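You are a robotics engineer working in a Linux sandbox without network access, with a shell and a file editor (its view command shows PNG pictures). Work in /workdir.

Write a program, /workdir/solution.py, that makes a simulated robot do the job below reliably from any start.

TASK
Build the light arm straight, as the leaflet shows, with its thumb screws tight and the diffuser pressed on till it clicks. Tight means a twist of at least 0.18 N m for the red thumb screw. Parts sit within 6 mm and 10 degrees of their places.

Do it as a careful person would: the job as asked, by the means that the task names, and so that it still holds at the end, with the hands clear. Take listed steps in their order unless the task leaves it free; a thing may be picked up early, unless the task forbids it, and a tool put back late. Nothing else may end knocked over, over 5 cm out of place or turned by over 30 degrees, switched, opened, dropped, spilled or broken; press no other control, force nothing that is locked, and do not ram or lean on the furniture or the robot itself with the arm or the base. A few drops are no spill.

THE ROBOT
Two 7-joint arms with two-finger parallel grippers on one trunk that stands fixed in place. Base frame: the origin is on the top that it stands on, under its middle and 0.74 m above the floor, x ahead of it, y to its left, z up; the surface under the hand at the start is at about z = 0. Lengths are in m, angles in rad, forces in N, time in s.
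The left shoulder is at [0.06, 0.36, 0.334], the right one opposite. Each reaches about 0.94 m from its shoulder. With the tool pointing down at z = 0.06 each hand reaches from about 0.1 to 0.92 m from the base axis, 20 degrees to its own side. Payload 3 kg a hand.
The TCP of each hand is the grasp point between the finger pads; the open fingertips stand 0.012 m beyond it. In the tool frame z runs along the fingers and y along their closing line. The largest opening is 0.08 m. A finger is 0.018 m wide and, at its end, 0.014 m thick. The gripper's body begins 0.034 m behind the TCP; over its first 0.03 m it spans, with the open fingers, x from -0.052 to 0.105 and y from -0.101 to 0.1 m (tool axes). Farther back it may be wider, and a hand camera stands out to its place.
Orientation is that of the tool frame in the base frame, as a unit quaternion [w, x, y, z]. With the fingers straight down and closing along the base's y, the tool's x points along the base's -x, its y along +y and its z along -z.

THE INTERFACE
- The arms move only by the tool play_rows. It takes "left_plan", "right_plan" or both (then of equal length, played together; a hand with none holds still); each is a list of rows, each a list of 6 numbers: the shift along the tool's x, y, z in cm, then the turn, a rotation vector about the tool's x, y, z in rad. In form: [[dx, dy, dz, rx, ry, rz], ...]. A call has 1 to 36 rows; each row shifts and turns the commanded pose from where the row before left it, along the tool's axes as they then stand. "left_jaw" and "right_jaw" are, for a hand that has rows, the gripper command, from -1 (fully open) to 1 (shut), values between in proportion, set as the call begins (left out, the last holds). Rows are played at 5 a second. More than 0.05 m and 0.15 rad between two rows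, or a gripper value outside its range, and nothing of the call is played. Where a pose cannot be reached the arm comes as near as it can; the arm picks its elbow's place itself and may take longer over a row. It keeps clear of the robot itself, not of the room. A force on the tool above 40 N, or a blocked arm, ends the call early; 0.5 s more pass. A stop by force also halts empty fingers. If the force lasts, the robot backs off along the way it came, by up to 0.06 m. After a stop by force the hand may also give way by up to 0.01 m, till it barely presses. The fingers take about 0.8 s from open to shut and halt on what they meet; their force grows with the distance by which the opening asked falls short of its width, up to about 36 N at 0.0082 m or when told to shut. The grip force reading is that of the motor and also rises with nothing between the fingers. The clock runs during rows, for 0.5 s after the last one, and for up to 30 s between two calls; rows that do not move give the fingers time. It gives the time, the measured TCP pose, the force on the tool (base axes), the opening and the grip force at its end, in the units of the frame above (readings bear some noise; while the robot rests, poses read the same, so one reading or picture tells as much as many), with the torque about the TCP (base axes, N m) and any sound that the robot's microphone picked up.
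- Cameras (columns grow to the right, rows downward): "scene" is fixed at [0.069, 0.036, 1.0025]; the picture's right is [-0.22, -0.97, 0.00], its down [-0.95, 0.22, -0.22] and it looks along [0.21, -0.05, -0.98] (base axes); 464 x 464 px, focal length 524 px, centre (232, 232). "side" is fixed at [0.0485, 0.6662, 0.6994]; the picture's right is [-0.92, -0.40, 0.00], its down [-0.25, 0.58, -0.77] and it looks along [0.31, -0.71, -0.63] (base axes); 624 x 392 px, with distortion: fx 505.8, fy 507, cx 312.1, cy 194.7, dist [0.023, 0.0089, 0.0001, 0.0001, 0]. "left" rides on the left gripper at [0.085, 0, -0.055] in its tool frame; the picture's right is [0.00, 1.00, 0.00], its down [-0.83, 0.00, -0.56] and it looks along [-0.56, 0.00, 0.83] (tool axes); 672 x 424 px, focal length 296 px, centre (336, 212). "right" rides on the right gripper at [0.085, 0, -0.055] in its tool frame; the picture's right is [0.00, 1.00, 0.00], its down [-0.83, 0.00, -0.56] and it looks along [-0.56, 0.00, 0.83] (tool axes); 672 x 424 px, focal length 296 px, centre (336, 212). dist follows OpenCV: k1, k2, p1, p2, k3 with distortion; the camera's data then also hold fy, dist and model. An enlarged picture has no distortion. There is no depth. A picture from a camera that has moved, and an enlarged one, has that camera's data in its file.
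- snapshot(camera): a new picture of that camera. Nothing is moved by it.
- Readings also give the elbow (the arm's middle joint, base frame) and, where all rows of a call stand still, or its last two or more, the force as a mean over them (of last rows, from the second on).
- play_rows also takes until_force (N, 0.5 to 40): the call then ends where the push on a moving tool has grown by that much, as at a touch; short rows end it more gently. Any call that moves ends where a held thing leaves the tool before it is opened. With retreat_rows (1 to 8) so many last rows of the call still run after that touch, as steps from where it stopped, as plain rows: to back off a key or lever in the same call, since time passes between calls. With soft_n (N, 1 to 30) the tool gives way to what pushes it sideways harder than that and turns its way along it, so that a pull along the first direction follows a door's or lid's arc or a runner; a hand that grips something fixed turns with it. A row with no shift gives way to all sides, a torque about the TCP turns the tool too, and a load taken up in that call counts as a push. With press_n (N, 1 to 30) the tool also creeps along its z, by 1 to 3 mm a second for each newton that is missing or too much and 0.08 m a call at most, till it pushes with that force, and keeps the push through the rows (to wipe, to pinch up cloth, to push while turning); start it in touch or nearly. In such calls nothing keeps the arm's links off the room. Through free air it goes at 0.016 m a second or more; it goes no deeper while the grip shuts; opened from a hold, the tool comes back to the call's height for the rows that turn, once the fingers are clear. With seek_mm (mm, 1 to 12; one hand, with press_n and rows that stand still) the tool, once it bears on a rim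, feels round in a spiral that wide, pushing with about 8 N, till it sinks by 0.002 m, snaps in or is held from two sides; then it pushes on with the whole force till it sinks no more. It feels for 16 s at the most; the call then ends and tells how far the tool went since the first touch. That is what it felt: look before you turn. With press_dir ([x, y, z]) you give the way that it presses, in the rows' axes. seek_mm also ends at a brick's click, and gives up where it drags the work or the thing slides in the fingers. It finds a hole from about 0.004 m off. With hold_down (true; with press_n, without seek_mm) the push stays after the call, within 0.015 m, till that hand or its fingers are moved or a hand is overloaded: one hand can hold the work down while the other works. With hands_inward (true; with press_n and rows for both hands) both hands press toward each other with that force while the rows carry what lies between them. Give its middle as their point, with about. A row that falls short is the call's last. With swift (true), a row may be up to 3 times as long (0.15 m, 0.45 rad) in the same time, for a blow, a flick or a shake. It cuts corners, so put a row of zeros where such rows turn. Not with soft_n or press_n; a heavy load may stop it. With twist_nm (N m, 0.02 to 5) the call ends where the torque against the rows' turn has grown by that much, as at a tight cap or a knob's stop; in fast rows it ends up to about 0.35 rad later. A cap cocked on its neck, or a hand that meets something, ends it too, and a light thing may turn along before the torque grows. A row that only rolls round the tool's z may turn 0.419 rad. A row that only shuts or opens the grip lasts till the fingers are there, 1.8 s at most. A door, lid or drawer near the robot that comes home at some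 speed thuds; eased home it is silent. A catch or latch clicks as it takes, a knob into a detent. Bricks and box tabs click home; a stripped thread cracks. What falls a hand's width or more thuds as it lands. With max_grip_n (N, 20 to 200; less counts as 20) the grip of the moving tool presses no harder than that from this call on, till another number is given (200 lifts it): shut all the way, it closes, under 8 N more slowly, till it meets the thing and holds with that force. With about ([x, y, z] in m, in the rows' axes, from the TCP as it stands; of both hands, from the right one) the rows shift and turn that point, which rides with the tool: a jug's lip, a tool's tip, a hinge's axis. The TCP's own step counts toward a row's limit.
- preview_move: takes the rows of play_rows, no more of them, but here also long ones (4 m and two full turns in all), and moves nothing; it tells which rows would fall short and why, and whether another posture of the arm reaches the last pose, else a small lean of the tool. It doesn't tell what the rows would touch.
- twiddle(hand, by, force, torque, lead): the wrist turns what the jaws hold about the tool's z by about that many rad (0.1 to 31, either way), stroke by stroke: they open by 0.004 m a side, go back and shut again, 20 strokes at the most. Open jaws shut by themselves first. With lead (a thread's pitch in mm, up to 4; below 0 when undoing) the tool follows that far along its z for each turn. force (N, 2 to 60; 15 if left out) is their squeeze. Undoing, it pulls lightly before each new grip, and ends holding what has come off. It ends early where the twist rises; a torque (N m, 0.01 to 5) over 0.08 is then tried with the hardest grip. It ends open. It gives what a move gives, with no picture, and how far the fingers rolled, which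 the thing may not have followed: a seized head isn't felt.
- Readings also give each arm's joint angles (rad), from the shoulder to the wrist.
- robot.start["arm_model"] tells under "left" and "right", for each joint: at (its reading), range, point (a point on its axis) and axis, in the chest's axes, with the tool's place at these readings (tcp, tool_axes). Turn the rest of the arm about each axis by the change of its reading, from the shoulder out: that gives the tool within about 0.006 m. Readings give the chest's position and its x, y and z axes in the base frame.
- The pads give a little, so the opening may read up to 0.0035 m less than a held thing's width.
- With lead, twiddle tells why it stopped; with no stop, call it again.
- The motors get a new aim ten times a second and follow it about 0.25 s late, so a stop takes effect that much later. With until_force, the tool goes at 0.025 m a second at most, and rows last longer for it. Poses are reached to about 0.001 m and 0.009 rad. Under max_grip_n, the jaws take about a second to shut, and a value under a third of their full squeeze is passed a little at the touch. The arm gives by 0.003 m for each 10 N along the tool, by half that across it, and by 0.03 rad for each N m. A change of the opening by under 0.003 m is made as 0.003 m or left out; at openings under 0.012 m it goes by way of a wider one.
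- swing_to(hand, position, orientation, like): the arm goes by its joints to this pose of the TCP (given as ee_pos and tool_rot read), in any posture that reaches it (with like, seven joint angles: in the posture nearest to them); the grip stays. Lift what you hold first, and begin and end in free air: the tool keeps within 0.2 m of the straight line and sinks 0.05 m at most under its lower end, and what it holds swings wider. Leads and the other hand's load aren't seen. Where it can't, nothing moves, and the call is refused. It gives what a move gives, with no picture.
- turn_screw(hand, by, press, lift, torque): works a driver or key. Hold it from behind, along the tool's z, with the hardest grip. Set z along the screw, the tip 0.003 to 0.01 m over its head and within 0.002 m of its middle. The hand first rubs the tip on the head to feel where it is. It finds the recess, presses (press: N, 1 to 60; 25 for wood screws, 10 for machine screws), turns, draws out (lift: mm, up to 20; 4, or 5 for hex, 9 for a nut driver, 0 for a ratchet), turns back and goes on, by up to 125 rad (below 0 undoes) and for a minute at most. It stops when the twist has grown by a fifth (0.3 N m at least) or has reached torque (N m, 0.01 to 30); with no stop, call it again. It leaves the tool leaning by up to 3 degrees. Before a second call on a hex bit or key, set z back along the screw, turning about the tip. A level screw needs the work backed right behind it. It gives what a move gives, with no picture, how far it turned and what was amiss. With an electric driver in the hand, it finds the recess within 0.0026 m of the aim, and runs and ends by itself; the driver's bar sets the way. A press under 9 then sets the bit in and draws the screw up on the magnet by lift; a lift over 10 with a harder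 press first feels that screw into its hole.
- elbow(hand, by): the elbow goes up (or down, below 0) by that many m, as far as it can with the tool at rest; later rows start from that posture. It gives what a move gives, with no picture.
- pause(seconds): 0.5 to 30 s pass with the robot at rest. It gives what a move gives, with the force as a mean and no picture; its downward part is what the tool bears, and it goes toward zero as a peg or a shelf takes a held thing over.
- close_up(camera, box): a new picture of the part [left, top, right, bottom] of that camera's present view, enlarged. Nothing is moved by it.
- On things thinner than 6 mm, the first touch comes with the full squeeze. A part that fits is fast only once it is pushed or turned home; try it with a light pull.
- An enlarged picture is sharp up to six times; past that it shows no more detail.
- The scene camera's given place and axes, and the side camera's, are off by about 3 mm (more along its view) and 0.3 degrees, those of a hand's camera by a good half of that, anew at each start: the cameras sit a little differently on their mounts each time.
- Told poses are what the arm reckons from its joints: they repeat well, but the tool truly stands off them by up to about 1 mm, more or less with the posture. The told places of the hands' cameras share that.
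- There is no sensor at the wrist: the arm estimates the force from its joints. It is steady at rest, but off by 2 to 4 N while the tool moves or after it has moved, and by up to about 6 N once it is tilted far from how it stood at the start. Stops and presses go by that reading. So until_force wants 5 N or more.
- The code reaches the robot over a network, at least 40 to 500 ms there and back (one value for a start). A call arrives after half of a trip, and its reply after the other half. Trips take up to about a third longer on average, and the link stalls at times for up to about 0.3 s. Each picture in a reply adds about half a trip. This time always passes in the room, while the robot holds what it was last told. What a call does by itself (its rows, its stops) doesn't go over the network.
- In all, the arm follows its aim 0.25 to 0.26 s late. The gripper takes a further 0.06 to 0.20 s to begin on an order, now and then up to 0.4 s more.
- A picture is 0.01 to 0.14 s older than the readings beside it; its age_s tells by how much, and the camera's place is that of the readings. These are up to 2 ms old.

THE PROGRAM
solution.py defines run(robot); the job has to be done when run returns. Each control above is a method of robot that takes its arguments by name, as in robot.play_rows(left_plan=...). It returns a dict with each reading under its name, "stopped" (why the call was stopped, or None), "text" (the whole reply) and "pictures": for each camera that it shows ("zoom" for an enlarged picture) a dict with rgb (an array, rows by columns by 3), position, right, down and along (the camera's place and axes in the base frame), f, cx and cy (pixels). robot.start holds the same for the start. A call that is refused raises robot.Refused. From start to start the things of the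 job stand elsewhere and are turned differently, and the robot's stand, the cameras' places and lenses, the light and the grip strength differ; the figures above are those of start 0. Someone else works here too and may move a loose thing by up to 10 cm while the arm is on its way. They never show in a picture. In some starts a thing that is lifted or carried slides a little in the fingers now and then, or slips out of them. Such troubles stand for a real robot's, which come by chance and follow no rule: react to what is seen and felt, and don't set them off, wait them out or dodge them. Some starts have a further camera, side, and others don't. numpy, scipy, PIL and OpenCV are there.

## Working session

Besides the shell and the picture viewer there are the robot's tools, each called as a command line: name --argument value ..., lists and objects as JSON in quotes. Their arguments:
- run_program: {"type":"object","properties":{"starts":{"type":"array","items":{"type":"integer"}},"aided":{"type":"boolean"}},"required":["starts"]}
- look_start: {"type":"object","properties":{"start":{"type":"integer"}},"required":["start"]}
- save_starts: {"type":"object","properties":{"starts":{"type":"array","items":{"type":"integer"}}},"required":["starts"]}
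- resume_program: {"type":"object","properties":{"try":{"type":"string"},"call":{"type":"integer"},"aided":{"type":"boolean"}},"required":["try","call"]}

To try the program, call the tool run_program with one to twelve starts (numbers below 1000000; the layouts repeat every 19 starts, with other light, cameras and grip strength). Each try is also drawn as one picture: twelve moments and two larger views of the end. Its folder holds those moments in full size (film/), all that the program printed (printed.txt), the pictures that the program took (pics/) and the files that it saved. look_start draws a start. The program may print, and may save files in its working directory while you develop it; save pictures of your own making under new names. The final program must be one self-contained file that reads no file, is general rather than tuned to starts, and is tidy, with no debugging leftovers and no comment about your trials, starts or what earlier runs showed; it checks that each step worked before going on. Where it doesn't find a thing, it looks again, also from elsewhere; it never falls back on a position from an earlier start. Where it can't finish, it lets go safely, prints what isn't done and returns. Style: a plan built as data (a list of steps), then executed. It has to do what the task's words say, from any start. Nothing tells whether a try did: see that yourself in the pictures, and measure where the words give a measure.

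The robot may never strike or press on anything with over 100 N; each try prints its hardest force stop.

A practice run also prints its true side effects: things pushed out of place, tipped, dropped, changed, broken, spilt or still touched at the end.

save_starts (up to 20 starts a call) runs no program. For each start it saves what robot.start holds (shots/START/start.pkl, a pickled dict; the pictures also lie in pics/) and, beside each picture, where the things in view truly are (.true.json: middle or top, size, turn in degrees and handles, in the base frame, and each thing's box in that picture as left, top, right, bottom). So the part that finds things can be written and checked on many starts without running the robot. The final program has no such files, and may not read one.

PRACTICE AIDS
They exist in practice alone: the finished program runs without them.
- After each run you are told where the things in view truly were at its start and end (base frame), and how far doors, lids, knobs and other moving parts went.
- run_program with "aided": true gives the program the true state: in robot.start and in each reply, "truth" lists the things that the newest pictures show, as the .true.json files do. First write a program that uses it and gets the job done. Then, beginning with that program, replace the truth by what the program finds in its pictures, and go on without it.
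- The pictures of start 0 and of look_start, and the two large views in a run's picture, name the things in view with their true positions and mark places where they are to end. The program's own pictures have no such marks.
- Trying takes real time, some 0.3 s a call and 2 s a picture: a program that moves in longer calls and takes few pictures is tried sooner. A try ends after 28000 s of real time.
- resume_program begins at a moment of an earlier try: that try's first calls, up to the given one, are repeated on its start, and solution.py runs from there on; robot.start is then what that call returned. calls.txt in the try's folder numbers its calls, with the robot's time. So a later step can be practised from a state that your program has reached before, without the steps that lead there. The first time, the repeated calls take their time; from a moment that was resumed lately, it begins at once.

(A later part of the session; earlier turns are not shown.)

View /workdir/runs/030_start111/film.png

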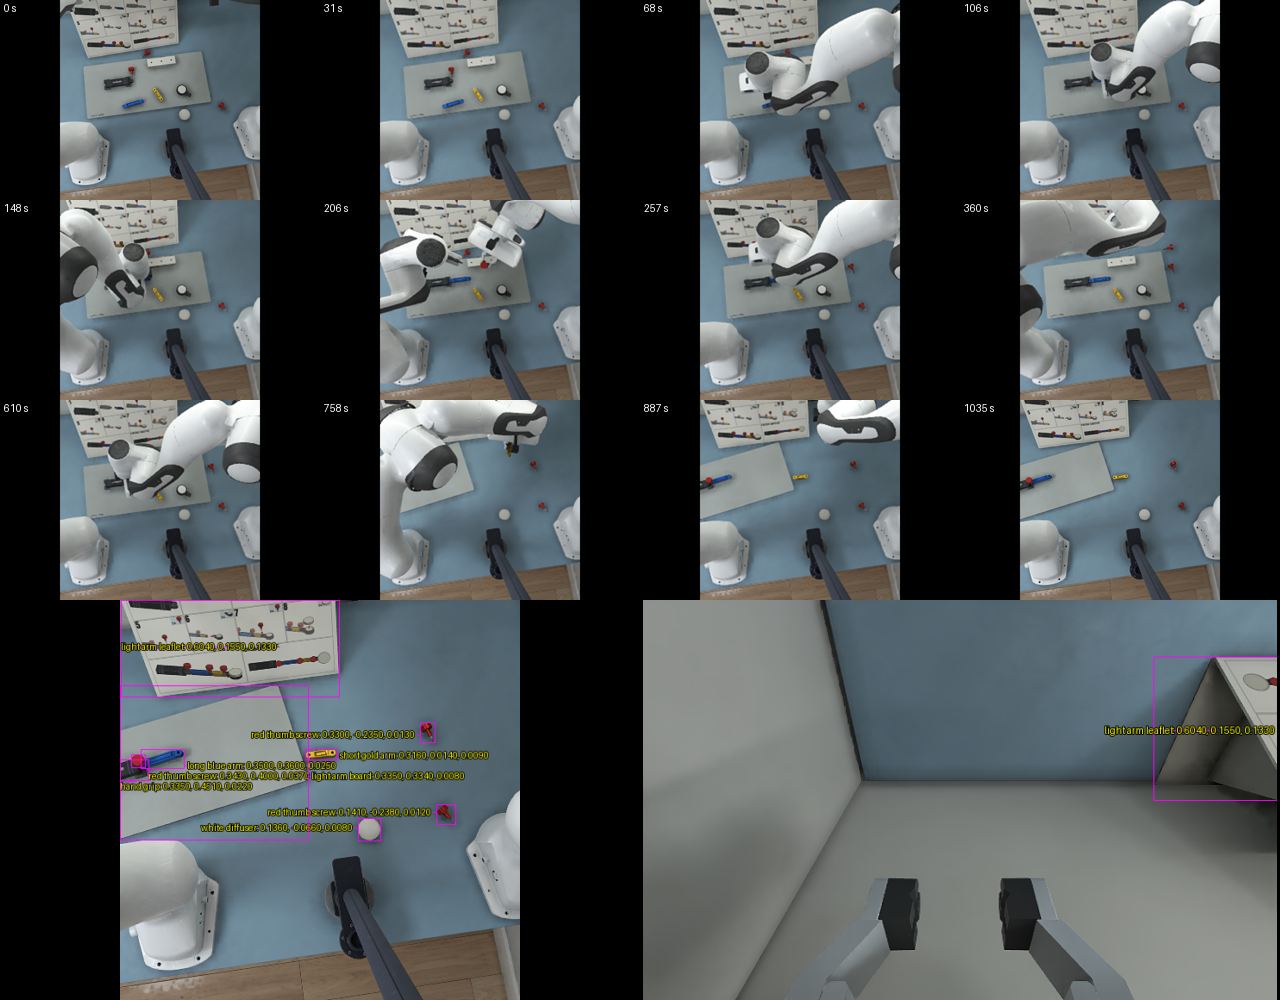

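```bash
cd /workdir && sed -n 500,632p /tmp/l111 | cut -c1-220
```

```text
===== Trying to slide the short gold arm into the blue one: FORCED
SURVEY
   648.0 swing_to right {} -> [ 420.2 -360.1  130.4] F[0.8, 1.7, -2.9] w 0.0152 gf 30 q[-0.07 -0.12  0.07  2.85  0.01  0.41 -0.01] (6.5s)
  view 74 scene f 957
     identify video lamp 0.96 [241.59 -71.17   7.97] yaw 25.57 up [-0.    -0.001  1.   ]
     identify video lamp 0.29 [135.   -64.83   4.66] yaw 146.61 up [-0.201  0.203  0.958]
     identify white diffuser 0.75 [236.4  -76.43  17.35] yaw -1.16 up [-0.398  0.044  0.916]
     identify white diffuser 0.83 [134.01 -67.16  -0.  ] yaw -0.97 up [ 0.001 -0.002  1.   ]
     identify white diffuser 0.83 [134.01 -67.15  -0.  ] yaw -1.07 up [ 0.001 -0.002  1.   ]
  view 75 scene f 917
     identify red thumb screw 0.94 [ 158.02 -227.96   12.95] yaw -67.73 up [ 0.997 -0.077  0.012]
     identify red thumb screw 0.94 [ 341.59 -218.03   15.04] yaw -150.72 up [ 0.961 -0.06   0.271]
     identify video lamp 0.08 [127.82 -68.81   2.6 ] yaw 161.36 up [-0.136  0.075  0.988]
     identify video lamp 0.88 [241.67 -71.21   7.98] yaw 47.10 up [-0. -0.  1.]
     identify white diffuser 0.91 [134.1  -67.16   0.02] yaw 1.71 up [ 0.002 -0.002  1.   ]
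SURVEYED gold [ 421. -361.  125.]; thumb [ 139. -240.   13.]; thumb [ 321. -224.    9.]; lamp [233. -80.  18.]; diffuser [134. -67.   8.] [1.9s cpu]
  view 76 right f 528
HELD True short gold arm share 0.88 (1) [ 421.37 -359.94  115.67] yaw -179.73 up [-0.002  0.008  1.   ] moved [ 0.78  0.95 -0.42] 0.2deg hold [-1.07  0.01 14.73] axis [ 0.002  0.004 -1.   ] [0.0s cpu]
FETCHED right tool [315.6  11.4  22.7] z [-0. -0. -1.] y [-1.    0.01  0.  ] lean 0 open 30 cost 0.54 | grasp [ 1.   0.1 14.7] z [ 0. -0. -1.] w 15.7 [0.0s cpu]
   655.3 swing_to right {} -> [315.7  11.9 115.2] F[4.3, -0.7, -2.6] w 0.0152 gf 31 q[ 0.54  0.16  0.41  2.56 -0.14  0.44 -0.49] (3.7s)
  view 77 right f 535
HELD True short gold arm share 0.85 (1) [317.1   12.78 100.53] yaw -90.56 up [-0.004 -0.     1.   ] moved [0.74 0.62 0.16] 0.4deg hold [-1.74 -0.7  14.56] axis [ 0.008  0.001 -1.   ] [0.0s cpu]
   657.4 play_rows right {'right_plan': 1} -> [315.2  11.1 115. ] F[3.7, 0.5, -3.2] w 0.0152 gf 30  (1.4s)
   662.6 play_rows right {'right_plan': 23, 'until_force': 8} -> [314.9  11.2  27.9] F[-0.8, 0.6, 0.6] w 0.0152 gf 30  (7.7s)
   664.2 play_rows right {'right_plan': 5, 'until_force': 8} -> [314.6  11.   22.9] F[-1.9, 0.0, 5.6] w 0.0152 gf 30  (2.8s)
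   665.2 play_rows right {'right_plan': 1, 'right_jaw': 0.25750000000000006} -> [314.5  11.   22.9] F[-1.0, 0.6, -0.4] w 0.0293 gf 0  (1.1s)
   667.3 play_rows right {'right_plan': 8} -> [314.5  11.  115.7] F[0.6, 1.8, -3.1] w 0.0293 gf 0  (2.0s)
   669.1 swing_to right {} -> [ 540.4 -381.2  350.5] F[0.7, 1.3, -2.4] w 0.0293 gf 0 q[-0.07 -0.21  0.02  2.26  0.01  1.09 -0.06] (1.5s)
   670.7 swing_to left {} -> [446.7  43.  264.4] F[1.0, -0.1, -0.7] w 0.0390 gf 0 q[ 0.26 -0.14  0.44  2.45 -0.08  0.64 -0.44] (1.3s)
   671.9 swing_to left {} -> [315.3  12.2 115.2] F[0.2, -0.1, -1.7] w 0.0390 gf 0 q[ 0.38  0.12  0.53  2.63 -0.15  0.42 -0.53] (1.1s)
   673.0 play_rows left {'left_plan': 1, 'left_jaw': 0.2649999999999999} -> [315.2  12.4 115.2] F[0.6, -0.5, -2.2] w 0.0293 gf 0  (0.8s)
  view 78 left f 917
REFIT True short gold arm share 0.91 (1) [313.83  10.57   7.6 ] yaw -91.22 up [-0.002  0.     1.   ] moved [-1.47 -2.12 -0.4 ] 0.7deg [0.1s cpu]
  view 79 left f 296
REFIT True long blue arm share 0.80 (1) [314.03 102.17   7.81] yaw -89.81 up [ 0. -0.  1.] moved [-1.96 -1.29 -0.19] 0.2deg [0.1s cpu]
   676.3 play_rows left {'left_plan': 1} -> [314.   10.4 115.4] F[-0.9, -0.9, -1.6] w 0.0293 gf 0  (0.9s)
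   680.3 play_rows left {'left_plan': 4, 'until_force': 10} -> [314.   10.4  28.2] F[0.6, 0.1, -0.6] w 0.0293 gf 0  (3.3s)
   681.5 play_rows left {'left_plan': 1, 'left_jaw': 1.0, 'max_grip_n': 200} -> [313.9  10.4  28.3] F[0.4, 0.1, -0.3] w 0.0152 gf 30  (1.8s)
  view 80 left f 735
REFIT True short gold arm share 0.83 (1) [312.93  11.1    8.68] yaw -91.14 up [ 0.001 -0.     1.   ] moved [-0.94  0.74  0.68] 0.1deg [0.1s cpu]
  view 81 left f 296
REFIT True long blue arm share 0.92 (1) [314.16 102.53   8.79] yaw -89.96 up [ 0. -0.  1.] moved [0.14 0.36 0.79] 0.2deg [0.1s cpu]
   684.8 play_rows left {'left_plan': 1, 'until_force': 15} -> [315.6  10.3  28.2] F[0.9, 0.2, -2.2] w 0.0152 gf 30  (1.3s)
   685.8 play_rows left {'left_plan': 2} -> [315.7  10.3  28.2] F[-1.6, -1.9, -1.4] w 0.0152 gf 29  (1.6s)
   686.8 play_rows left {'left_plan': 2} -> [315.6  10.7  28.4] F[0.5, 1.3, -1.1] w 0.0152 gf 30  (1.5s)
   687.7 play_rows left {'left_plan': 2} -> [315.3  10.2  29.1] F[-1.0, -0.7, -0.6] w 0.0152 gf 30  (1.4s)
   688.7 play_rows left {'left_plan': 2} -> [315.7  10.3  28.4] F[0.9, 0.8, 0.0] w 0.0152 gf 30  (1.4s)
   691.1 play_rows left {'left_plan': 9, 'until_force': 15} -> [316.3  35.3  28.2] F[0.6, 1.2, -1.3] w 0.0152 gf 30  (3.9s)
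   692.1 play_rows left {'left_plan': 2} -> [316.2  35.9  28.3] F[1.2, -0.6, -0.9] w 0.0152 gf 30  (1.6s)
   693.0 play_rows left {'left_plan': 2} -> [315.4  35.3  28.8] F[0.0, 0.0, -0.6] w 0.0152 gf 30  (1.9s)
   694.0 play_rows left {'left_plan': 2} -> [315.4  36.2  28.3] F[-0.6, -0.3, -0.3] w 0.0152 gf 30  (1.5s)
   695.0 play_rows left {'left_plan': 2} -> [315.6  36.1  28.3] F[-3.0, 0.4, 2.4] w 0.0152 gf 30  (1.6s)
  view 82 left f 726
REFIT True short gold arm share 0.77 (6) [314.67  36.63   8.57] yaw -90.09 up [ 0.    -0.001  1.   ] moved [ 0.04 -0.08  0.65] 0.0deg [0.2s cpu]
     misfit 0.56 mm 0.16 deg [0.0s cpu]
   697.4 play_rows left {'left_plan': 1, 'left_jaw': 0.2649999999999999} -> [315.6  36.   28.2] F[-2.0, -0.2, -0.4] w 0.0293 gf 0  (1.5s)
   699.6 play_rows left {'left_plan': 8} -> [314.4  35.4 114.7] F[0.0, -0.6, 0.2] w 0.0293 gf 0  (1.9s)
  view 83 left f 952
REFIT True short gold arm share 0.86 (1) [314.68  37.19   8.75] yaw -90.20 up [-0.001 -0.001  1.   ] moved [0.01 0.55 0.75] 0.1deg [0.1s cpu]
  view 84 left f 354
REFIT True long blue arm share 0.94 (1) [314.   102.23   7.85] yaw -89.88 up [ 0. -0.  1.] moved [-0.15 -0.29 -0.15] 0.1deg [0.1s cpu]
     misfit 1.17 mm 0.30 deg [0.0s cpu]
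===== Trying to slide the short gold arm into the blue one: the short gold arm does not sit right in its joint
SURVEY
   704.4 swing_to left {} -> [526.4 295.8 336.1] F[2.5, -0.6, -0.7] w 0.0293 gf 0 q[ 0.   -0.28  0.16  2.39 -0.06  0.93 -0.21] (2.0s)
   705.5 swing_to left {} -> [540.3 388.9 350.1] F[-1.0, -1.1, -0.4] w 0.0293 gf 0 q[ 0.01 -0.21 -0.07  2.26 -0.02  1.1  -0.04] (1.0s)
  view 85 scene f 957
     identify short gold arm 0.88 [313.93  37.8    7.94] yaw -89.93 up [-0. -0.  1.]
     identify video lamp 0.96 [241.57 -71.11   7.96] yaw 29.42 up [-0.001 -0.001  1.   ]
     identify video lamp 0.12 [136.47 -60.94   0.03] yaw 122.04 up [-0.002  0.001  1.   ]
     identify white diffuser 0.75 [236.54 -76.54  17.36] yaw -4.63 up [-0.404  0.008  0.915]
     identify white diffuser 0.83 [134.04 -67.23  -0.  ] yaw -0.52 up [ 0.001 -0.002  1.   ]
     identify white diffuser 0.83 [134.05 -67.23   0.  ] yaw -0.56 up [ 0.001 -0.002  1.   ]
  view 86 scene f 917
     identify red thumb screw 0.94 [ 157.98 -228.02   12.91] yaw -40.63 up [ 0.997 -0.071 -0.024]
     identify red thumb screw 0.95 [ 341.59 -217.99   15.04] yaw -151.98 up [ 0.962 -0.053  0.268]
     identify video lamp 0.09 [127.92 -68.88   2.73] yaw -160.66 up [-0.062  0.131  0.99 ]
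     identify video lamp 0.88 [241.67 -71.2    7.99] yaw 47.04 up [-0. -0.  1.]
     identify white diffuser 0.91 [134.09 -67.15   0.03] yaw 2.79 up [ 0.002 -0.002  1.   ]
SURVEYED gold [314.  38.  17.]; thumb [ 139. -240.   13.]; thumb [ 321. -224.    9.]; lamp [233. -80.  18.]; diffuser [134. -67.   8.] [2.2s cpu]
INSPECT short gold arm [313.93  37.8    7.94] yaw -89.93 up [-0. -0.  1.]
   713.1 swing_to right {} -> [451.3  -0.2 283.7] F[0.6, -1.6, -0.6] w 0.0293 gf 0 q[ 0.42 -0.06  0.34  2.3  -0.1   0.75 -1.54] (3.3s)
   714.6 swing_to right {} -> [353.9  38.1 119.6] F[1.1, -0.1, -1.5] w 0.0293 gf 0 q[ 0.67  0.23  0.26  2.42 -0.13  0.5  -2.12] (1.5s)
  view 87 right f 1346
     identify short gold arm 0.95 [316.57  39.41   8.47] yaw -90.11 up [-0.  0.  1.]
INSPECTED [0.9s cpu]
PICKING short gold arm goal: left tool [316.6  39.4  23.2] z [ 0.  0. -1.] y [ 1. -0.  0.] lean 0 open 29 cost 0.65 | grasp [ 0.   0.  14.8] z [ 0.  0. -1.] w 15.4 [0.4s cpu]
   719.0 swing_to right {} -> [516.2 -83.8 291.3] F[0.1, -0.5, -1.7] w 0.0293 gf 0 q[ 0.34 -0.09  0.22  2.34 -0.15  0.68 -1.16] (2.7s)
   721.3 swing_to right {} -> [ 540.  -380.8  350.2] F[0.0, 0.0, -2.3] w 0.0293 gf 0 q[-0.02 -0.22 -0.02  2.26 -0.    1.09 -0.04] (2.1s)
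   722.9 swing_to left {} -> [405.1  90.2 166.1] F[-0.7, -1.0, -0.8] w 0.0293 gf 0 q[ 0.4  -0.02  0.28  2.58 -0.15  0.61 -0.52] (1.3s)
   724.8 swing_to left {} -> [316.5  39.3 114.4] F[0.1, 0.1, -1.1] w 0.0293 gf 0 q[ 0.49  0.06  0.39  2.69 -0.06  0.4  -0.63] (1.4s)
   725.7 play_rows left {'left_plan': 1, 'left_jaw': 0.2649999999999999} -> [316.6  39.2 114.5] F[0.0, 0.1, -1.1] w 0.0293 gf 0  (0.6s)
  view 88 left f 962
REFIT True short gold arm share 0.92 (1) [314.91  37.32   9.11] yaw -90.16 up [-0.01  -0.002  1.   ] moved [-1.64 -2.18  0.64] 0.6deg [0.1s cpu]
   727.8 play_rows left {'left_plan': 1} -> [315.2  37.8 115. ] F[0.3, 0.5, -1.3] w 0.0293 gf 0  (0.8s)
   732.0 play_rows left {'left_plan': 4, 'until_force': 10} -> [314.8  38.3  23.3] F[-0.1, -0.9, -1.0] w 0.0293 gf 0  (3.8s)
   733.0 play_rows left {'left_plan': 2} -> [314.7  37.2  23.9] F[0.6, -1.1, -1.0] w 0.0293 gf 0  (0.9s)
   734.1 play_rows left {'left_plan': 1, 'left_jaw': 1.0, 'max_grip_n': 200} -> [314.6  37.3  23.9] F[0.6, -1.0, -0.8] w 0.0152 gf 30  (1.8s)
   736.3 play_rows left {'left_plan': 8} -> [314.4  37.9 115.4] F[0.0, -0.7, -14.4] w 0.0152 gf 30  (7.4s)
  view 89 left f 591
HELD True short gold arm share 0.69 (18) [313.41  33.14  98.07] yaw -90.10 up [ 0.318 -0.001  0.948] moved [-0.97 -1.94 -2.94] 19.1deg hold [-4.83 -0.95 17.19] axis [ 0.327 -0.001 -0.945] [0.3s cpu]
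FETCHED left tool [315.1  10.2  25.8] z [-0.    0.33 -0.94] y [ 1.  0. -0.] lean 19 open 30 cost 1.11 | grasp [ 1.1  1.  17.8] z [-0.33 -0.   -0.94] w 15.7 [0.8s cpu]
   739.2 swing_to left {} -> [315.2  10.  115. ] F[-0.5, 0.7, -14.2] w 0.0152 gf 31 q[ 0.76  0.2   0.23  2.42 -0.3   0.84 -0.34] (5.7s)
  view 90 left f 503
HELD True short gold arm share 0.71 (1) [313.92   6.53  95.23] yaw -89.63 up [ 0.298 -0.004  0.955] moved [-0.26 -2.1  -2.84] 17.2deg hold [-10.06  -1.19  17.98] axis [ 0.592 -0.002 -0.806] [0.0s cpu]
   741.9 play_rows left {'left_plan': 4} -> [315.7   8.9 115.7] F[-1.4, -2.1, -14.2] w 0.0152 gf 30  (6.1s)
   745.9 play_rows left {'left_plan': 21, 'until_force': 8} -> [315.6   9.   54.7] F[-0.1, -1.9, -11.2] w 0.0152 gf 30  (15.4s)
         >> stopped in row 17 (left hand): the force on the tool changed by as much as was asked; the commanded pose now lies on the row's line, as far along as the tool got
         stopped: stopped in row 17 (left hand): the force on the tool changed by as much as was asked; the commanded pose now lies on the row's line, as far along as the tool got
   747.7 play_rows left {'left_plan': 6} -> [315.4  10.  114.7] F[-0.9, -1.9, -15.4] w 0.0152 gf 30  (6.6s)
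===== Trying to slide the short gold arm into the blue one: something lies where the short gold arm should go
SURVEY
   749.8 swing_to left {} -> [419.1 360.6 129.9] F[-1.0, -2.0, -10.1] w 0.0148 gf 30 q[ 0.07 -0.12 -0.08  2.85 -0.03  0.41  0.01] (9.7s)
  view 91 scene f 957
     identify video lamp 0.15 [134.85 -60.02   0.01] yaw 121.64 up [-0.001  0.     1.   ]
     identify video lamp 0.02 [399.75 100.54   9.59] yaw -28.65 up [-0.036 -0.085  0.996]
     identify video lamp 0.18 [269.32 361.84  10.43] yaw 82.91 up [-0.036  0.191  0.981]
     identify white diffuser 0.83 [134.01 -67.22   0.  ] yaw -0.42 up [ 0.001 -0.002  1.   ]
     identify white diffuser 0.34 [413.16 105.1   24.46] yaw -5.21 up [-0.207  0.213 -0.955]
     identify white diffuser 0.06 [197.68 373.98   5.92] yaw -0.41 up [0.012 0.059 0.998]
  view 92 scene f 917
     identify red thumb screw 0.83 [ 350.37 -228.94   13.46] yaw -125.77 up [ 0.998 -0.037  0.055]
     identify red thumb screw 0.94 [ 158.02 -228.05   12.89] yaw -52.60 up [ 0.997 -0.075 -0.008]
     identify video lamp 0.02 [129.38 -71.33   0.06] yaw -52.54 up [0.    0.001 1.   ]
     identify video lamp 0.06 [401.84  96.37  10.24] yaw -135.92 up [ 0.005 -0.156  0.988]
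     identify video lamp 0.00 [413.68 -41.39   8.07] yaw -45.27 up [-0.005  0.001  1.   ]
     identify white diffuser 0.69 [413.58 106.21  16.54] yaw -7.38 up [0.227 0.31  0.923]
     identify white diffuser 0.91 [134.08 -67.13   0.  ] yaw 1.58 up [ 0.001 -0.001  1.   ]
SURVEYED gold [424. 359. 119.]; thumb [ 329. -237.   12.]; thumb [ 139. -240.   13.]; diffuser [134. -67.   8.]; lamp [233. -80.  18.] [2.4s cpu]
ASIDE left tool [ 437.5 -223.8   20.4] z [-0.59  0.   -0.81] y [ 0.01  1.   -0.  ] lean 36 open 29 cost 1.31 | grasp [ 2.5  1.2 20.4] z [-0.59  0.   -0.81] w 15.3 [0.2s cpu]
   756.5 swing_to left {} -> [423.6 100.9 112.6] F[-0.7, -1.4, -0.7] w 0.0148 gf 30 q[0.44 0.23 0.15 2.38 0.07 0.82 0.16] (8.4s)
   758.4 swing_to left {} -> [ 395.2 -121.6  115.7] F[-1.6, 0.4, -0.6] w 0.0148 gf 30 q[0.76 0.63 0.16 1.71 0.12 1.22 0.63] (2.8s)
   760.2 swing_to left {} -> [ 437.2 -223.7  115.4] F[-0.9, -0.7, -0.1] w 0.0148 gf 30 q[0.74 1.03 0.22 1.05 0.29 1.49 0.8 ] (2.9s)
```

```bash
cd /workdir && grep -v "pause\|head pan\|identify" runs/030_start105/log.txt | cut -c1-220 > /tmp/l105; grep -n "=====" /tmp/l105 | head -18; n=$(grep -n "second thumb screw in its joint: FORCED" /tmp/l105 | head -1 | cut -d: -f1); sed -n "$n,$((n+75))p" /tmp/l105
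```

```text
17:===== Done: find the board and the hand grip
29:===== Trying to slide the long blue arm into the grip: the red thumb screw is no longer where it was
52:===== Trying to slide the long blue arm into the grip: FORCED
103:===== Done: slide the long blue arm into the grip
150:===== Trying to stand the first thumb screw in its joint: FORCED
203:===== Done: slide the long blue arm into the grip
235:===== Trying to stand the first thumb screw in its joint: the red thumb screw slipped out of the left hand
308:===== Done: stand the first thumb screw in its joint
332:===== Done: tighten the first thumb screw
354:===== Trying to slide the short gold arm into the blue one: FORCED
405:===== Done: slide the short gold arm into the blue one
465:===== Trying to stand the second thumb screw in its joint: the red thumb screw slipped out of the right hand
518:===== Trying to stand the second thumb screw in its joint: FORCED
532:===== Trying to stand the second thumb screw in its joint: the short gold arm has shifted in its joint
576:===== Trying to slide the short gold arm into the blue one: something lies where the short gold arm should go
593:===== Trying to slide the short gold arm into the blue one: something lies where the short gold arm should go
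601:===== Trying to slide the short gold arm into the blue one: the short gold arm slipped out of the left hand
620:===== Trying to slide the short gold arm into the blue one: the short gold arm is no longer where it was
===== Trying to stand the second thumb screw in its joint: FORCED
SURVEY
   REFUSED swing_to {'hand': 'right', 'position': array([ 0.42, -0.36,  0.13]), 'orientation': [-0.0, 0.0, 1.0, -0.0], 'like': array([-0.076, -0.118,  0.082,  2.854,  0.024,  0.405, -0.017])} it found no way there; nothi
   915.6 swing_to right {} -> [ 379.3 -202.9  143.9] F[-0.3, -0.8, -1.1] w 0.0241 gf 35 q[ 0.1  -0.14  0.23  2.81  1.    0.69 -1.31] (3.2s)
   918.4 swing_to right {} -> [ 420.3 -360.   130. ] F[-0.3, -0.4, 0.9] w 0.0241 gf 35 q[-0.15 -0.12  0.16  2.86  0.04  0.4  -0.03] (3.6s)
  view 101 scene f 767
  view 102 scene f 787
SURVEYED thumb [ 420. -360.  106.]; diffuser [ 380. -210.   16.]; thumb [ 163. -228.   24.]; lamp [ 214. -234.   14.] [0.9s cpu]
  view 103 right f 714
HELD True red thumb screw share 0.98 (1) [ 420.61 -360.1   128.71] yaw 179.45 up [ 0.002 -0.001  1.   ] moved [0.74 0.19 0.12] 0.4deg hold [-0.41 -0.2   1.19] axis [-0.004 -0.003 -1.   ] [0.1s cpu]
FETCHED right tool [365.6  11.9  59.9] z [ 0.  0. -1.] y [-0.87  0.49 -0.  ] lean 0 open 39 cost 0.45 | grasp [ 0.4 -0.2  1.2] z [-0.  0. -1.] w 24.6 [0.1s cpu]
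   927.5 swing_to right {} -> [364.9  12.3 114.9] F[0.8, -1.9, 1.5] w 0.0241 gf 34 q[ 0.55  0.22  0.32  2.46 -0.14  0.47 -0.07] (3.7s)
  view 104 right f 889
REFIT False short gold arm share 0.17 (6) [365.95 -13.82   8.  ] yaw -90.12 up [0. 0. 1.] moved [ 3.56 -0.35 -0.24] 2.9deg [0.2s cpu]
===== Trying to stand the second thumb screw in its joint: the short gold arm has shifted in its joint
SURVEY
   931.8 swing_to right {} -> [ 464.8 -192.3  134.3] F[-0.1, -0.1, 0.2] w 0.0241 gf 34 q[ 0.31  0.04  0.08  2.67 -0.17  0.34 -0.01] (3.0s)
   933.2 swing_to right {} -> [ 419.5 -360.2  129.7] F[0.9, -0.4, -0.5] w 0.0241 gf 35 q[ 0.11 -0.12 -0.12  2.86 -0.03  0.4   0.03] (1.6s)
  view 105 scene f 767
  view 106 scene f 787
SURVEYED thumb [ 420. -360.  106.]; gold [373. -12.  24.]; diffuser [ 380. -210.   16.]; thumb [ 163. -228.   24.]; lamp [ 214. -234.   14.] [1.3s cpu]
ASIDE right tool [286.4  -0.1  41.9] z [-0.7   0.01 -0.71] y [-0.01  1.    0.02] lean 45 open 39 cost 1.56 | grasp [ 0.4 -0.2  1.2] z [-0.  0. -1.] w 24.6 [0.3s cpu]
   940.3 swing_to right {} -> [ 422.  -260.6  131. ] F[0.8, -0.4, 0.2] w 0.0241 gf 35 q[0.24 0.01 0.   2.63 0.14 0.76 0.08] (3.6s)
   942.2 swing_to right {} -> [285.8  -1.2 115.1] F[-1.3, -1.1, 0.9] w 0.0241 gf 35 q[0.57 0.34 0.23 2.27 0.51 1.17 0.44] (2.5s)
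  view 107 right f 718
HELD True red thumb screw share 0.98 (1) [286.59  -1.67 112.62] yaw 170.72 up [0.704 0.074 0.706] moved [ 0.88  0.19 -1.2 ] 7.1deg hold [-1.95 -0.01  1.42] axis [-0.007 -0.002 -1.   ] [0.1s cpu]
   945.7 play_rows right {'right_plan': 1} -> [285.3  -1.1 114.8] F[-1.3, -1.9, 0.5] w 0.0241 gf 35  (1.9s)
   950.0 play_rows right {'right_plan': 17, 'until_force': 8} -> [285.4   0.4  47.9] F[-0.2, -2.6, 0.1] w 0.0241 gf 35  (5.7s)
   951.9 play_rows right {'right_plan': 5, 'until_force': 8} -> [285.7   0.4  42.4] F[-0.5, -0.5, 2.6] w 0.0241 gf 35  (2.4s)
   953.1 play_rows right {'right_plan': 1, 'right_jaw': 0.03499999999999992} -> [285.7   0.4  42.5] F[-0.5, -0.6, 2.7] w 0.0392 gf 0  (1.5s)
   955.5 play_rows right {'right_plan': 7} -> [285.4  -1.5 115.1] F[-0.6, -1.9, -0.3] w 0.0392 gf 0  (1.8s)
INSPECT short gold arm [369.51 -10.91  32.35] yaw -79.54 up [ 0.2   -0.317 -0.927]
   958.6 swing_to right {} -> [ 541.1 -378.9  349.5] F[0.5, -1.6, -0.1] w 0.0392 gf 0 q[-0.05 -0.21  0.01  2.26  0.    1.1  -0.04] (2.4s)
   962.6 swing_to left {} -> [412.7 -11.9 119.9] F[-0.1, -1.7, 0.4] w 0.0227 gf 0 q[ 0.5   0.27  0.3   2.35 -0.16  0.53 -2.22] (3.0s)
  view 108 left f 1364
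INSPECTED [1.0s cpu]
PICKING short gold arm goal: left tool [372.9 -11.8  22.3] z [ 0.  0. -1.] y [0.97 0.25 0.  ] lean 0 open 29 cost 0.84 | grasp [-4.   0.  14.8] z [ 0.  0. -1.] w 15.4 [0.4s cpu]
   969.2 swing_to left {} -> [372.6 -12.1 114.9] F[0.5, -1.8, -1.4] w 0.0227 gf 0 q[ 0.66  0.22  0.2   2.45 -0.1   0.48 -0.37] (3.8s)
   970.9 play_rows left {'left_plan': 1, 'left_jaw': 0.2649999999999999} -> [372.6 -11.9 114.8] F[0.9, -1.2, -1.4] w 0.0295 gf 0  (1.0s)
  view 109 left f 1022
REFIT True short gold arm share 0.89 (1) [375.39 -14.08   8.31] yaw -75.29 up [-0.027  0.002  1.   ] moved [1.56 1.33 0.74] 1.6deg [0.1s cpu]
   973.9 play_rows left {'left_plan': 1} -> [374.  -10.7 115.1] F[0.5, -2.1, -0.9] w 0.0295 gf 0  (0.9s)
   978.5 play_rows left {'left_plan': 4, 'until_force': 10} -> [374.8 -10.5  22.6] F[1.2, -1.0, 0.3] w 0.0295 gf 0  (3.2s)
   979.8 play_rows left {'left_plan': 1, 'left_jaw': 1.0, 'max_grip_n': 200} -> [374.8 -10.5  22.8] F[1.4, -1.1, 0.4] w 0.0151 gf 35  (1.5s)
   982.3 play_rows left {'left_plan': 8} -> [374.2 -10.  115.6] F[1.6, -1.0, -13.9] w 0.0151 gf 35  (8.5s)
         >> heard: thud, thud
  view 110 left f 635
HELD True short gold arm share 0.66 (18) [376.26 -16.73  99.51] yaw -75.29 up [0.269 0.006 0.963] moved [ 0.44 -0.58 -1.34] 17.4deg hold [-7.33  0.32 15.67] axis [ 0.299 -0.005 -0.954] [0.4s cpu]
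FETCHED left tool [365.3 -36.7  25.1] z [-0.    0.3  -0.95] y [ 1.   -0.   -0.01] lean 17 open 30 cost 0.82 | grasp [-2.3 -0.2 17.1] z [-0.3  -0.   -0.95] w 15.6 [0.8s cpu]
   986.2 swing_to left {} -> [365.7 -37.1 115.5] F[0.0, -0.8, -0.9] w 0.0151 gf 35 q[ 0.8   0.34  0.16  2.19 -0.29  0.89 -0.4 ] (7.0s)
         >> heard: thud
  view 111 left f 537
HELD True short gold arm share 0.87 (1) [365.84 -40.54  98.12] yaw -89.88 up [ 0.082 -0.005  0.997] moved [-0.01 -0.64 -0.06] 4.9deg hold [-8.66  0.3  15.28] axis [ 0.379 -0.004 -0.925] [0.0s cpu]
   989.6 play_rows left {'left_plan': 1} -> [366.1 -37.  115.6] F[-0.7, -1.3, -0.2] w 0.0151 gf 35  (1.8s)
   995.1 play_rows left {'left_plan': 22, 'until_force': 8} -> [365.8 -37.6  34. ] F[-0.3, -2.2, -0.3] w 0.0151 gf 35  (7.7s)
         >> stopped in row 22 (left hand): the force on the tool changed by as much as was asked; the commanded pose now lies on the row's line, as far along as the tool got
         stopped: stopped in row 22 (left hand): the force on the tool changed by as much as was asked; the commanded pose now lies on the row's line, as far along as the tool got
   997.3 play_rows left {'left_plan': 7} -> [365.5 -37.2 115.3] F[0.3, -1.2, -0.8] w 0.0151 gf 35  (3.9s)
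===== Trying to slide the short gold arm into the blue one: something lies where the short gold arm should go
SURVEY
  1000.5 swing_to left {} -> [420.5 359.1 129.8] F[-0.7, -2.0, -0.4] w 0.0151 gf 35 q[ 0.07 -0.12 -0.07  2.85 -0.02  0.41  0.01] (4.4s)
  view 112 scene f 767
  view 113 scene f 787
SURVEYED gold [426. 359. 123.]; diffuser [ 369. -208.   23.]; thumb [ 163. -228.   24.]; thumb [270.   1.  24.]; lamp [ 214. -234.   14.] [2.7s cpu]
  view 114 left f 519
HELD True short gold arm share 0.92 (1) [428.   359.35 114.2 ] yaw -0.01 up [0.376 0.001 0.927] moved [-1.1  -0.11 -0.39] 0.1deg hold [-7.56  0.17 15.67] axis [ 0.379 -0.002 -0.925] [0.1s cpu]
FETCHED left tool [365.4 -38.   25.4] z [-0.    0.38 -0.93] y [ 1. -0. -0.] lean 22 open 30 cost 1.63 | grasp [-1.  -0.1 17.4] z [-0.38 -0.   -0.93] w 15.6 [0.0s cpu]
  1012.0 swing_to left {} -> [366.3 -37.7 114.9] F[0.8, -2.1, -0.6] w 0.0151 gf 35 q[ 0.74  0.38  0.24  2.13 -0.36  1.   -0.35] (4.9s)
  view 115 left f 515
HELD True short gold arm share 0.92 (1) [366.56 -39.68  97.64] yaw -90.20 up [-0.005 -0.002  1.   ] moved [ 0.28 -0.96  0.1 ] 0.3deg hold [-8.37  0.46 15.23] axis [ 0.374 -0.004 -0.927] [0.1s cpu]
  1016.2 play_rows left {'left_plan': 1} -> [365.2 -37.1 114.6] F[1.4, -1.0, -0.3] w 0.0151 gf 35  (2.7s)
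  1021.6 play_rows left {'left_plan': 22, 'until_force': 8} -> [365.4 -37.9  33.9] F[0.1, -0.8, 0.8] w 0.0151 gf 36  (8.4s)
         >> stopped in row 22 (left hand): the force on the tool changed by as much as was asked; the commanded pose now lies on the row's line, as far along as the tool got
         stopped: stopped in row 22 (left hand): the force on the tool changed by as much as was asked; the commanded pose now lies on the row's line, as far along as the tool got
  1023.9 play_rows left {'left_plan': 7} -> [364.8 -37.5 114.9] F[-0.1, -1.2, -1.4] w 0.0151 gf 35  (4.9s)
===== Trying to slide the short gold arm into the blue one: something lies where the short gold arm should go
```

```bash
cd /workdir && sed -n 396,518p /tmp/l105 | cut -c1-200
```

```text
REFIT True short gold arm share 0.75 (6) [365.43 -14.17   7.73] yaw -90.00 up [-0.001  0.     1.   ] moved [ 0.04 -0.28 -0.23] 0.1deg [0.2s cpu]
     misfit 0.49 mm 0.02 deg [0.0s cpu]
   749.8 play_rows left {'left_plan': 1, 'left_jaw': 0.2649999999999999} -> [365.  -14.5  28.6] F[0.0, -0.6, 0.0] w 0.0292 gf 0  (2.5s)
   752.3 play_rows left {'left_plan': 8} -> [364.4 -13.9 115.8] F[-0.7, -0.5, -1.1] w 0.0292 gf 0  (2.1s)
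  view 81 left f 998
REFIT True short gold arm share 0.82 (1) [365.95 -13.82   8.16] yaw -90.12 up [-0.001  0.     1.   ] moved [0.52 0.33 0.16] 0.1deg [0.1s cpu]
  view 82 left f 388
REFIT True long blue arm share 0.96 (1) [365.6   51.97   8.09] yaw -90.01 up [-0. -0.  1.] moved [ 0.27 -0.32  0.09] 0.0deg [0.1s cpu]
     misfit 0.44 mm 0.01 deg [0.0s cpu]
===== Done: slide the short gold arm into the blue one
SURVEY
   758.3 swing_to left {} -> [539.4 391.1 350.3] F[1.0, -1.0, -0.2] w 0.0292 gf 0 q[ 0.02 -0.22 -0.08  2.26 -0.01  1.09 -0.05] (1.9s)
  view 83 scene f 767
  view 84 scene f 787
SURVEYED thumb [ 225. -118.   14.]; thumb [493.  31.  24.]; diffuser [ 380. -210.   16.]; lamp [ 214. -234.   14.] [1.0s cpu]
INSPECT red thumb screw [ 241.99 -107.19   24.55] yaw -135.77 up [ 0.879 -0.091  0.468]
   766.9 swing_to left {} -> [ 265.  -117.7  120.4] F[-0.3, -0.2, -0.5] w 0.0292 gf 0 q[ 0.8   0.3   0.35  2.33 -0.2   0.55 -1.84] (3.6s)
  view 85 left f 1444
INSPECTED [0.7s cpu]
PICKING red thumb screw goal: left tool [ 237.2 -111.5   28.3] z [-0.03 -0.02 -1.  ] y [ 0.5  -0.86  0.  ] lean 2 open 39 cost 0.38 | grasp [ 5.9 -1.2 -2.5] z [-0.85  0.17 -0.5 ] w 25.4 [1.1s cpu]
   772.3 swing_to left {} -> [ 237.3 -111.8  115.3] F[0.2, -1.1, -0.6] w 0.0292 gf 0 q[ 0.88  0.26  0.31  2.39 -0.11  0.49 -1.34] (2.6s)
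   773.9 play_rows left {'left_plan': 1, 'left_jaw': 0.015000000000000124} -> [ 237.4 -111.7  115.3] F[0.2, -1.0, -0.9] w 0.0392 gf 0  (2.7s)
  view 86 left f 1688
REFIT True red thumb screw share 0.94 (1) [ 242.37 -108.92   24.05] yaw -127.14 up [ 0.864 -0.166  0.475] moved [ 0.86 -0.19 -0.12] 0.6deg [0.1s cpu]
   777.0 play_rows left {'left_plan': 1} -> [ 238.  -110.9  115.1] F[-0.2, -0.9, 0.0] w 0.0392 gf 0  (1.2s)
   781.4 play_rows left {'left_plan': 4, 'until_force': 10} -> [ 237.7 -111.7   28.6] F[-0.2, 0.1, 0.4] w 0.0392 gf 0  (3.6s)
   782.9 play_rows left {'left_plan': 1, 'left_jaw': 1.0, 'max_grip_n': 200} -> [ 237.8 -111.5   28.7] F[-0.3, 0.0, 0.5] w 0.0241 gf 35  (1.8s)
   785.4 play_rows left {'left_plan': 8} -> [ 237.7 -110.8  115.4] F[-0.2, -0.5, -0.4] w 0.0238 gf 35  (3.5s)
  view 87 left f 897
HELD True red thumb screw share 0.93 (1) [ 242.55 -109.66  107.91] yaw -128.22 up [ 0.849 -0.167  0.502] moved [ 0.57 -1.15 -3.52] 1.7deg hold [4.86 1.43 6.96] axis [ 0.851  0.007 -0.525] [0.1s cpu]
ASIDE left tool [288.3   0.2  31.6] z [-0.23  0.02 -0.97] y [-0.05 -1.   -0.  ] lean 14 open 38 cost 0.42 | grasp [ 8.  -3.  -0.5] z [-0.83  0.17 -0.53] w 24.3 [0.4s cpu]
   790.4 swing_to left {} -> [288.3  -0.4 115. ] F[0.3, -0.8, 0.2] w 0.0238 gf 35 q[ 0.61  0.14  0.35  2.54  0.24  0.63 -2.43] (4.5s)
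  view 88 left f 931
HELD True red thumb screw share 0.92 (1) [291.91  -2.16 106.67] yaw -150.71 up [ 0.933 -0.186  0.308] moved [ 0.68 -0.18 -0.25] 0.2deg hold [5.63 1.57 7.11] axis [ 0.853  0.007 -0.522] [0.1s cpu]
   794.0 play_rows left {'left_plan': 1} -> [287.4   0.3 114.6] F[1.1, -0.9, -0.1] w 0.0238 gf 35  (1.6s)
   798.8 play_rows left {'left_plan': 20, 'until_force': 8} -> [287.9   1.   37.2] F[-0.5, 0.9, 0.5] w 0.0238 gf 35  (7.1s)
   800.8 play_rows left {'left_plan': 5, 'until_force': 8} -> [287.6   0.8  32.3] F[0.3, -0.4, -0.4] w 0.0238 gf 35  (2.7s)
   802.3 play_rows left {'left_plan': 1, 'left_jaw': 0.04249999999999998} -> [287.6   0.8  32.4] F[0.3, -0.3, -0.4] w 0.0378 gf 0  (1.7s)
   804.5 play_rows left {'left_plan': 7} -> [287.1   0.9 116.4] F[1.1, -0.1, -1.2] w 0.0378 gf 0  (1.8s)
INSPECT red thumb screw [291.31  -0.94  24.06] yaw -150.22 up [ 0.934 -0.185  0.306]
   809.0 swing_to left {} -> [539.9 389.8 350.2] F[1.0, -0.5, -1.2] w 0.0378 gf 0 q[ 0.08 -0.22 -0.13  2.26 -0.04  1.09 -0.03] (3.4s)
   813.6 swing_to right {} -> [304.3  20.  119.4] F[1.6, -0.9, 0.1] w 0.0292 gf 0 q[ 0.62  0.14  0.36  2.56 -0.12  0.45 -2.58] (3.8s)
  view 89 right f 1323
INSPECTED [0.7s cpu]
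MEETING left 9 spread 100 [-0.71 -0.59 -0.39] [0.1s cpu]
MEETING right 9 spread 100 [-0.71  0.59 -0.39] [0.1s cpu]
MEETING left 8 spread 100 [-0.71 -0.59 -0.39] [0.1s cpu]
MEETING right 8 spread 100 [-0.71  0.59 -0.39] [0.1s cpu]
MEETING left 9 spread 100 [-0.71 -0.59 -0.39] [0.1s cpu]
MEETING right 9 spread 100 [-0.71  0.59 -0.39] [0.1s cpu]
MEETING left 9 spread 90 [-0.68 -0.57 -0.47] [0.1s cpu]
MEETING right 10 spread 90 [-0.68  0.57 -0.47] [0.1s cpu]
MEETING left 9 spread 100 [-0.71 -0.59 -0.39] [0.1s cpu]
MEETING right 9 spread 100 [-0.71  0.59 -0.39] [0.1s cpu]
MEETING left 8 spread 90 [-0.68 -0.57 -0.47] [0.1s cpu]
MEETING right 8 spread 90 [-0.68  0.57 -0.47] [0.1s cpu]
PICKING red thumb screw goal: right tool [261.7   3.4  22.9] z [ 0.33 -0.02 -0.95] y [-0.05 -1.    0.  ] lean 19 open 24 cost 1.66 | grasp [  7.8  -1.6 -26. ] z [-0.98  0.2  -0.  ] w 10.0 [6.1s cpu]
   825.1 swing_to right {} -> [261.4   3.2 115.5] F[0.6, 0.2, 0.7] w 0.0292 gf 0 q[ 0.84  0.06  0.21  2.68 -0.93  0.39 -1.18] (7.5s)
   826.8 play_rows right {'right_plan': 1, 'right_jaw': 0.4} -> [261.5   3.2 115.3] F[0.5, 0.2, 0.8] w 0.0245 gf 0  (1.1s)
  view 90 right f 1412
REFIT True red thumb screw share 0.96 (1) [289.29   2.48  23.91] yaw -151.78 up [ 0.925 -0.186  0.331] moved [0.49 0.45 0.03] 0.5deg [0.1s cpu]
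   829.9 play_rows right {'right_plan': 1} -> [262.2   4.1 115.4] F[-0.2, 0.1, 0.4] w 0.0245 gf 0  (1.2s)
   834.5 play_rows right {'right_plan': 4, 'until_force': 10} -> [261.9   3.8  23.1] F[0.7, 0.5, 0.7] w 0.0245 gf 0  (3.8s)
   835.8 play_rows right {'right_plan': 1, 'right_jaw': 1.0, 'max_grip_n': 200} -> [262.    3.5  22.9] F[0.0, -0.9, 1.7] w 0.0086 gf 35  (1.4s)
   838.3 play_rows right {'right_plan': 8} -> [262.1   3.4 114.5] F[-0.1, -0.8, 0.4] w 0.0086 gf 35  (3.7s)
  view 91 right f 672
HELD True red thumb screw share 0.95 (1) [289.38   3.2  114.65] yaw -155.28 up [ 0.934 -0.164  0.316] moved [ 0.16  1.47 -0.47] 2.5deg hold [25.92 -0.97  8.78] axis [1.    0.022 0.013] [0.1s cpu]
MEETING right 8 spread 101 [-0.71  0.59 -0.38] [0.1s cpu]
   843.7 play_rows right {'right_plan': 1, 'right_jaw': 0.5} -> [281.2  -7.1 114.1] F[1.2, -0.4, 1.7] w 0.0202 gf 0  (1.5s)
===== Trying to stand the second thumb screw in its joint: the red thumb screw slipped out of the right hand
SURVEY
   846.5 swing_to right {} -> [ 539.9 -380.7  350.3] F[0.5, 1.2, -0.6] w 0.0202 gf 0 q[-0.06 -0.22  0.02  2.26  0.01  1.09 -0.04] (2.5s)
  view 92 scene f 767
  view 93 scene f 787
SURVEYED thumb [495.  31.  23.]; diffuser [ 380. -210.   16.]; thumb [ 162. -228.   24.]; lamp [ 214. -234.   15.] [1.1s cpu]
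INSPECT red thumb screw [496.02  31.03   0.34] yaw -2.11 up [ 0.036 -0.009 -0.999]
   853.6 swing_to left {} -> [461.1  50.6 119.7] F[1.5, 0.0, -0.1] w 0.0378 gf 0 q[ 0.47  0.25  0.18  2.38 -0.09  0.52  0.19] (2.0s)
  view 94 left f 1244
INSPECTED [0.8s cpu]
MEETING left 6 spread 180 [-0.   -0.96 -0.3 ] [0.1s cpu]
MEETING right 5 spread 180 [-0.    0.96 -0.3 ] [0.1s cpu]
MEETING left 5 spread 170 [-0.   -0.98  0.21] [0.2s cpu]
MEETING right 5 spread 170 [-0.    0.98  0.21] [0.1s cpu]
MEETING left 5 spread 170 [-0.   -1.    0.09] [0.1s cpu]
MEETING right 5 spread 170 [-0.    0.93  0.38] [0.1s cpu]
MEETING left 6 spread 180 [-0.   -0.96 -0.3 ] [0.1s cpu]
MEETING right 5 spread 180 [-0.    0.96 -0.3 ] [0.2s cpu]
MEETING left 6 spread 180 [-0.   -0.96 -0.3 ] [0.1s cpu]
MEETING right 5 spread 180 [-0.    0.96 -0.3 ] [0.2s cpu]
PICKING red thumb screw goal: left tool [496.5  31.4  29.9] z [ 0.18 -0.   -0.98] y [ 0.  1. -0.] lean 10 open 24 cost 0.60 | grasp [ -0.7  -0.  -29.9] z [0.17 0.   0.98] w 10.0 [3.5s cpu]
   861.7 swing_to left {} -> [496.2  31.4 114.9] F[0.4, 0.2, -0.9] w 0.0378 gf 0 q[ 0.42  0.33  0.21  2.32 -0.47  0.38  1.03] (4.8s)
   863.4 play_rows left {'left_plan': 1, 'left_jaw': 0.4} -> [496.2  31.5 114.9] F[0.3, 0.3, -0.8] w 0.0238 gf 0  (1.1s)
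  view 95 left f 1364
REFIT True red thumb screw share 0.86 (1) [496.42  31.26  -0.02] yaw 0.54 up [ 0.003 -0.002 -1.   ] moved [-0.91 -0.15  0.04] 0.5deg [0.1s cpu]
   866.5 play_rows left {'left_plan': 1} -> [495.8  30.7 114.8] F[-0.9, 0.3, 0.1] w 0.0238 gf 0  (1.1s)
   870.8 play_rows left {'left_plan': 4, 'until_force': 10} -> [495.7  31.   30.5] F[0.6, -0.7, 0.9] w 0.0238 gf 0  (3.7s)
   872.3 play_rows left {'left_plan': 1, 'left_jaw': 1.0, 'max_grip_n': 200} -> [495.4  31.2  30. ] F[-0.2, -0.3, 1.6] w 0.0086 gf 35  (1.6s)
   874.8 play_rows left {'left_plan': 8} -> [495.4  31.3 115.1] F[0.5, -0.4, -0.9] w 0.0086 gf 35  (3.5s)
  view 96 left f 615
HELD True red thumb screw share 0.93 (1) [496.84  31.11  85.16] yaw 0.40 up [ 0.003 -0.002 -1.   ] moved [ 0.66 -0.04  0.1 ] 0.1deg hold [ 3.81 -0.06 29.63] axis [ 0.172 -0.001  0.985] [0.1s cpu]
MEETING left 5 spread 170 [-0.   -0.98  0.21] [0.2s cpu]
   879.9 swing_to left {} -> [439.6 133.3 189.6] F[0.3, -1.8, -0.3] w 0.0086 gf 35 q[ 0.2  -0.03  0.22  2.51  0.58  0.82  0.52] (3.6s)
   881.7 swing_to left {} -> [336.4  78.8 139.2] F[0.0, 0.5, 0.0] w 0.0086 gf 35 q[0.18 0.17 0.24 2.58 1.14 1.14 0.56] (2.2s)
   884.0 swing_to left {} -> [344.7  14.7 214.5] F[-1.5, 1.2, 0.0] w 0.0086 gf 35 q[0.18 0.25 0.24 2.73 2.   1.67 0.13] (2.5s)
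  view 97 left f 615
HELD True red thumb screw share 0.96 (1) [343.71 -14.83 224.6 ] yaw -93.31 up [-0.929 -0.02   0.37 ] moved [-0.9  -1.33  0.02] 0.8deg hold [ 3.27  0.83 30.98] axis [ 0.16  -0.002  0.987] [0.1s cpu]
   887.6 play_rows right {'right_plan': 1, 'right_jaw': 0.015000000000000124} -> [ 540.1 -380.3  349.9] F[0.5, 0.2, -0.5] w 0.0389 gf 0  (2.3s)
   892.0 swing_to right {} -> [343.6 -71.4 247.2] F[1.0, -0.7, -1.4] w 0.0389 gf 0 q[ 0.26 -0.34  0.22  2.87  1.77  1.06 -2.48] (5.6s)
  view 98 right f 1282
OFFERED True red thumb screw share 0.94 (1) [345.15 -14.31 224.36] yaw -92.92 up [-0.927 -0.018  0.374] moved [ 1.41  0.48 -0.23] 0.3deg [0.1s cpu]
   896.9 play_rows right {'right_plan': 2, 'until_force': 10} -> [345.1 -33.1 232. ] F[-0.2, -0.8, -0.7] w 0.0389 gf 0  (3.5s)
  view 99 right f 931
OFFERED True red thumb screw share 0.89 (1) [344.86 -14.15 224.33] yaw -93.54 up [-0.929 -0.02   0.369] moved [-0.22  0.21  0.08] 0.4deg [0.1s cpu]
   900.6 play_rows right {'right_plan': 1, 'until_force': 10} -> [344.8 -15.7 225. ] F[0.5, -1.2, -1.0] w 0.0389 gf 0  (2.6s)
   901.9 play_rows right {'right_plan': 2} -> [345.  -15.4 225.3] F[-1.7, -2.0, -2.2] w 0.0389 gf 0  (1.7s)
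   903.4 play_rows right {'right_plan': 1, 'right_jaw': 1.0, 'max_grip_n': 200} -> [344.8 -15.4 225.4] F[-3.3, -1.0, -0.8] w 0.0241 gf 35  (2.0s)
   904.7 play_rows left {'left_plan': 1, 'left_jaw': 0.43499999999999994} -> [344.8  14.7 214.5] F[-0.8, 0.7, -0.2] w 0.0227 gf 0  (1.6s)
   906.8 play_rows left {'left_plan': 6} -> [345.5  73.4 201.9] F[-0.5, 0.5, 0.1] w 0.0227 gf 0  (2.5s)
   910.3 swing_to left {} -> [540.1 390.6 350.3] F[-0.5, -1.5, -0.6] w 0.0227 gf 0 q[ 0.03 -0.21 -0.09  2.26 -0.02  1.1  -0.04] (4.2s)
  view 100 right f 714
HELD True red thumb screw share 0.92 (1) [345.42 -14.3  224.53] yaw -92.30 up [-0.928 -0.014  0.373] moved [ 0.32  0.23 -0.41] 0.7deg hold [ 0.31 -0.42  1.31] axis [-0.005 -0.004 -1.   ] [0.1s cpu]
FETCHED right tool [365.8  12.6  60. ] z [ 0.01  0.   -1.  ] y [-0.87  0.5  -0.  ] lean 0 open 39 cost 0.36 | grasp [-0.3 -0.4  1.3] z [-0.01  0.   -1.  ] w 24.6 [5.5s cpu]
===== Trying to stand the second thumb screw in its joint: FORCED
```

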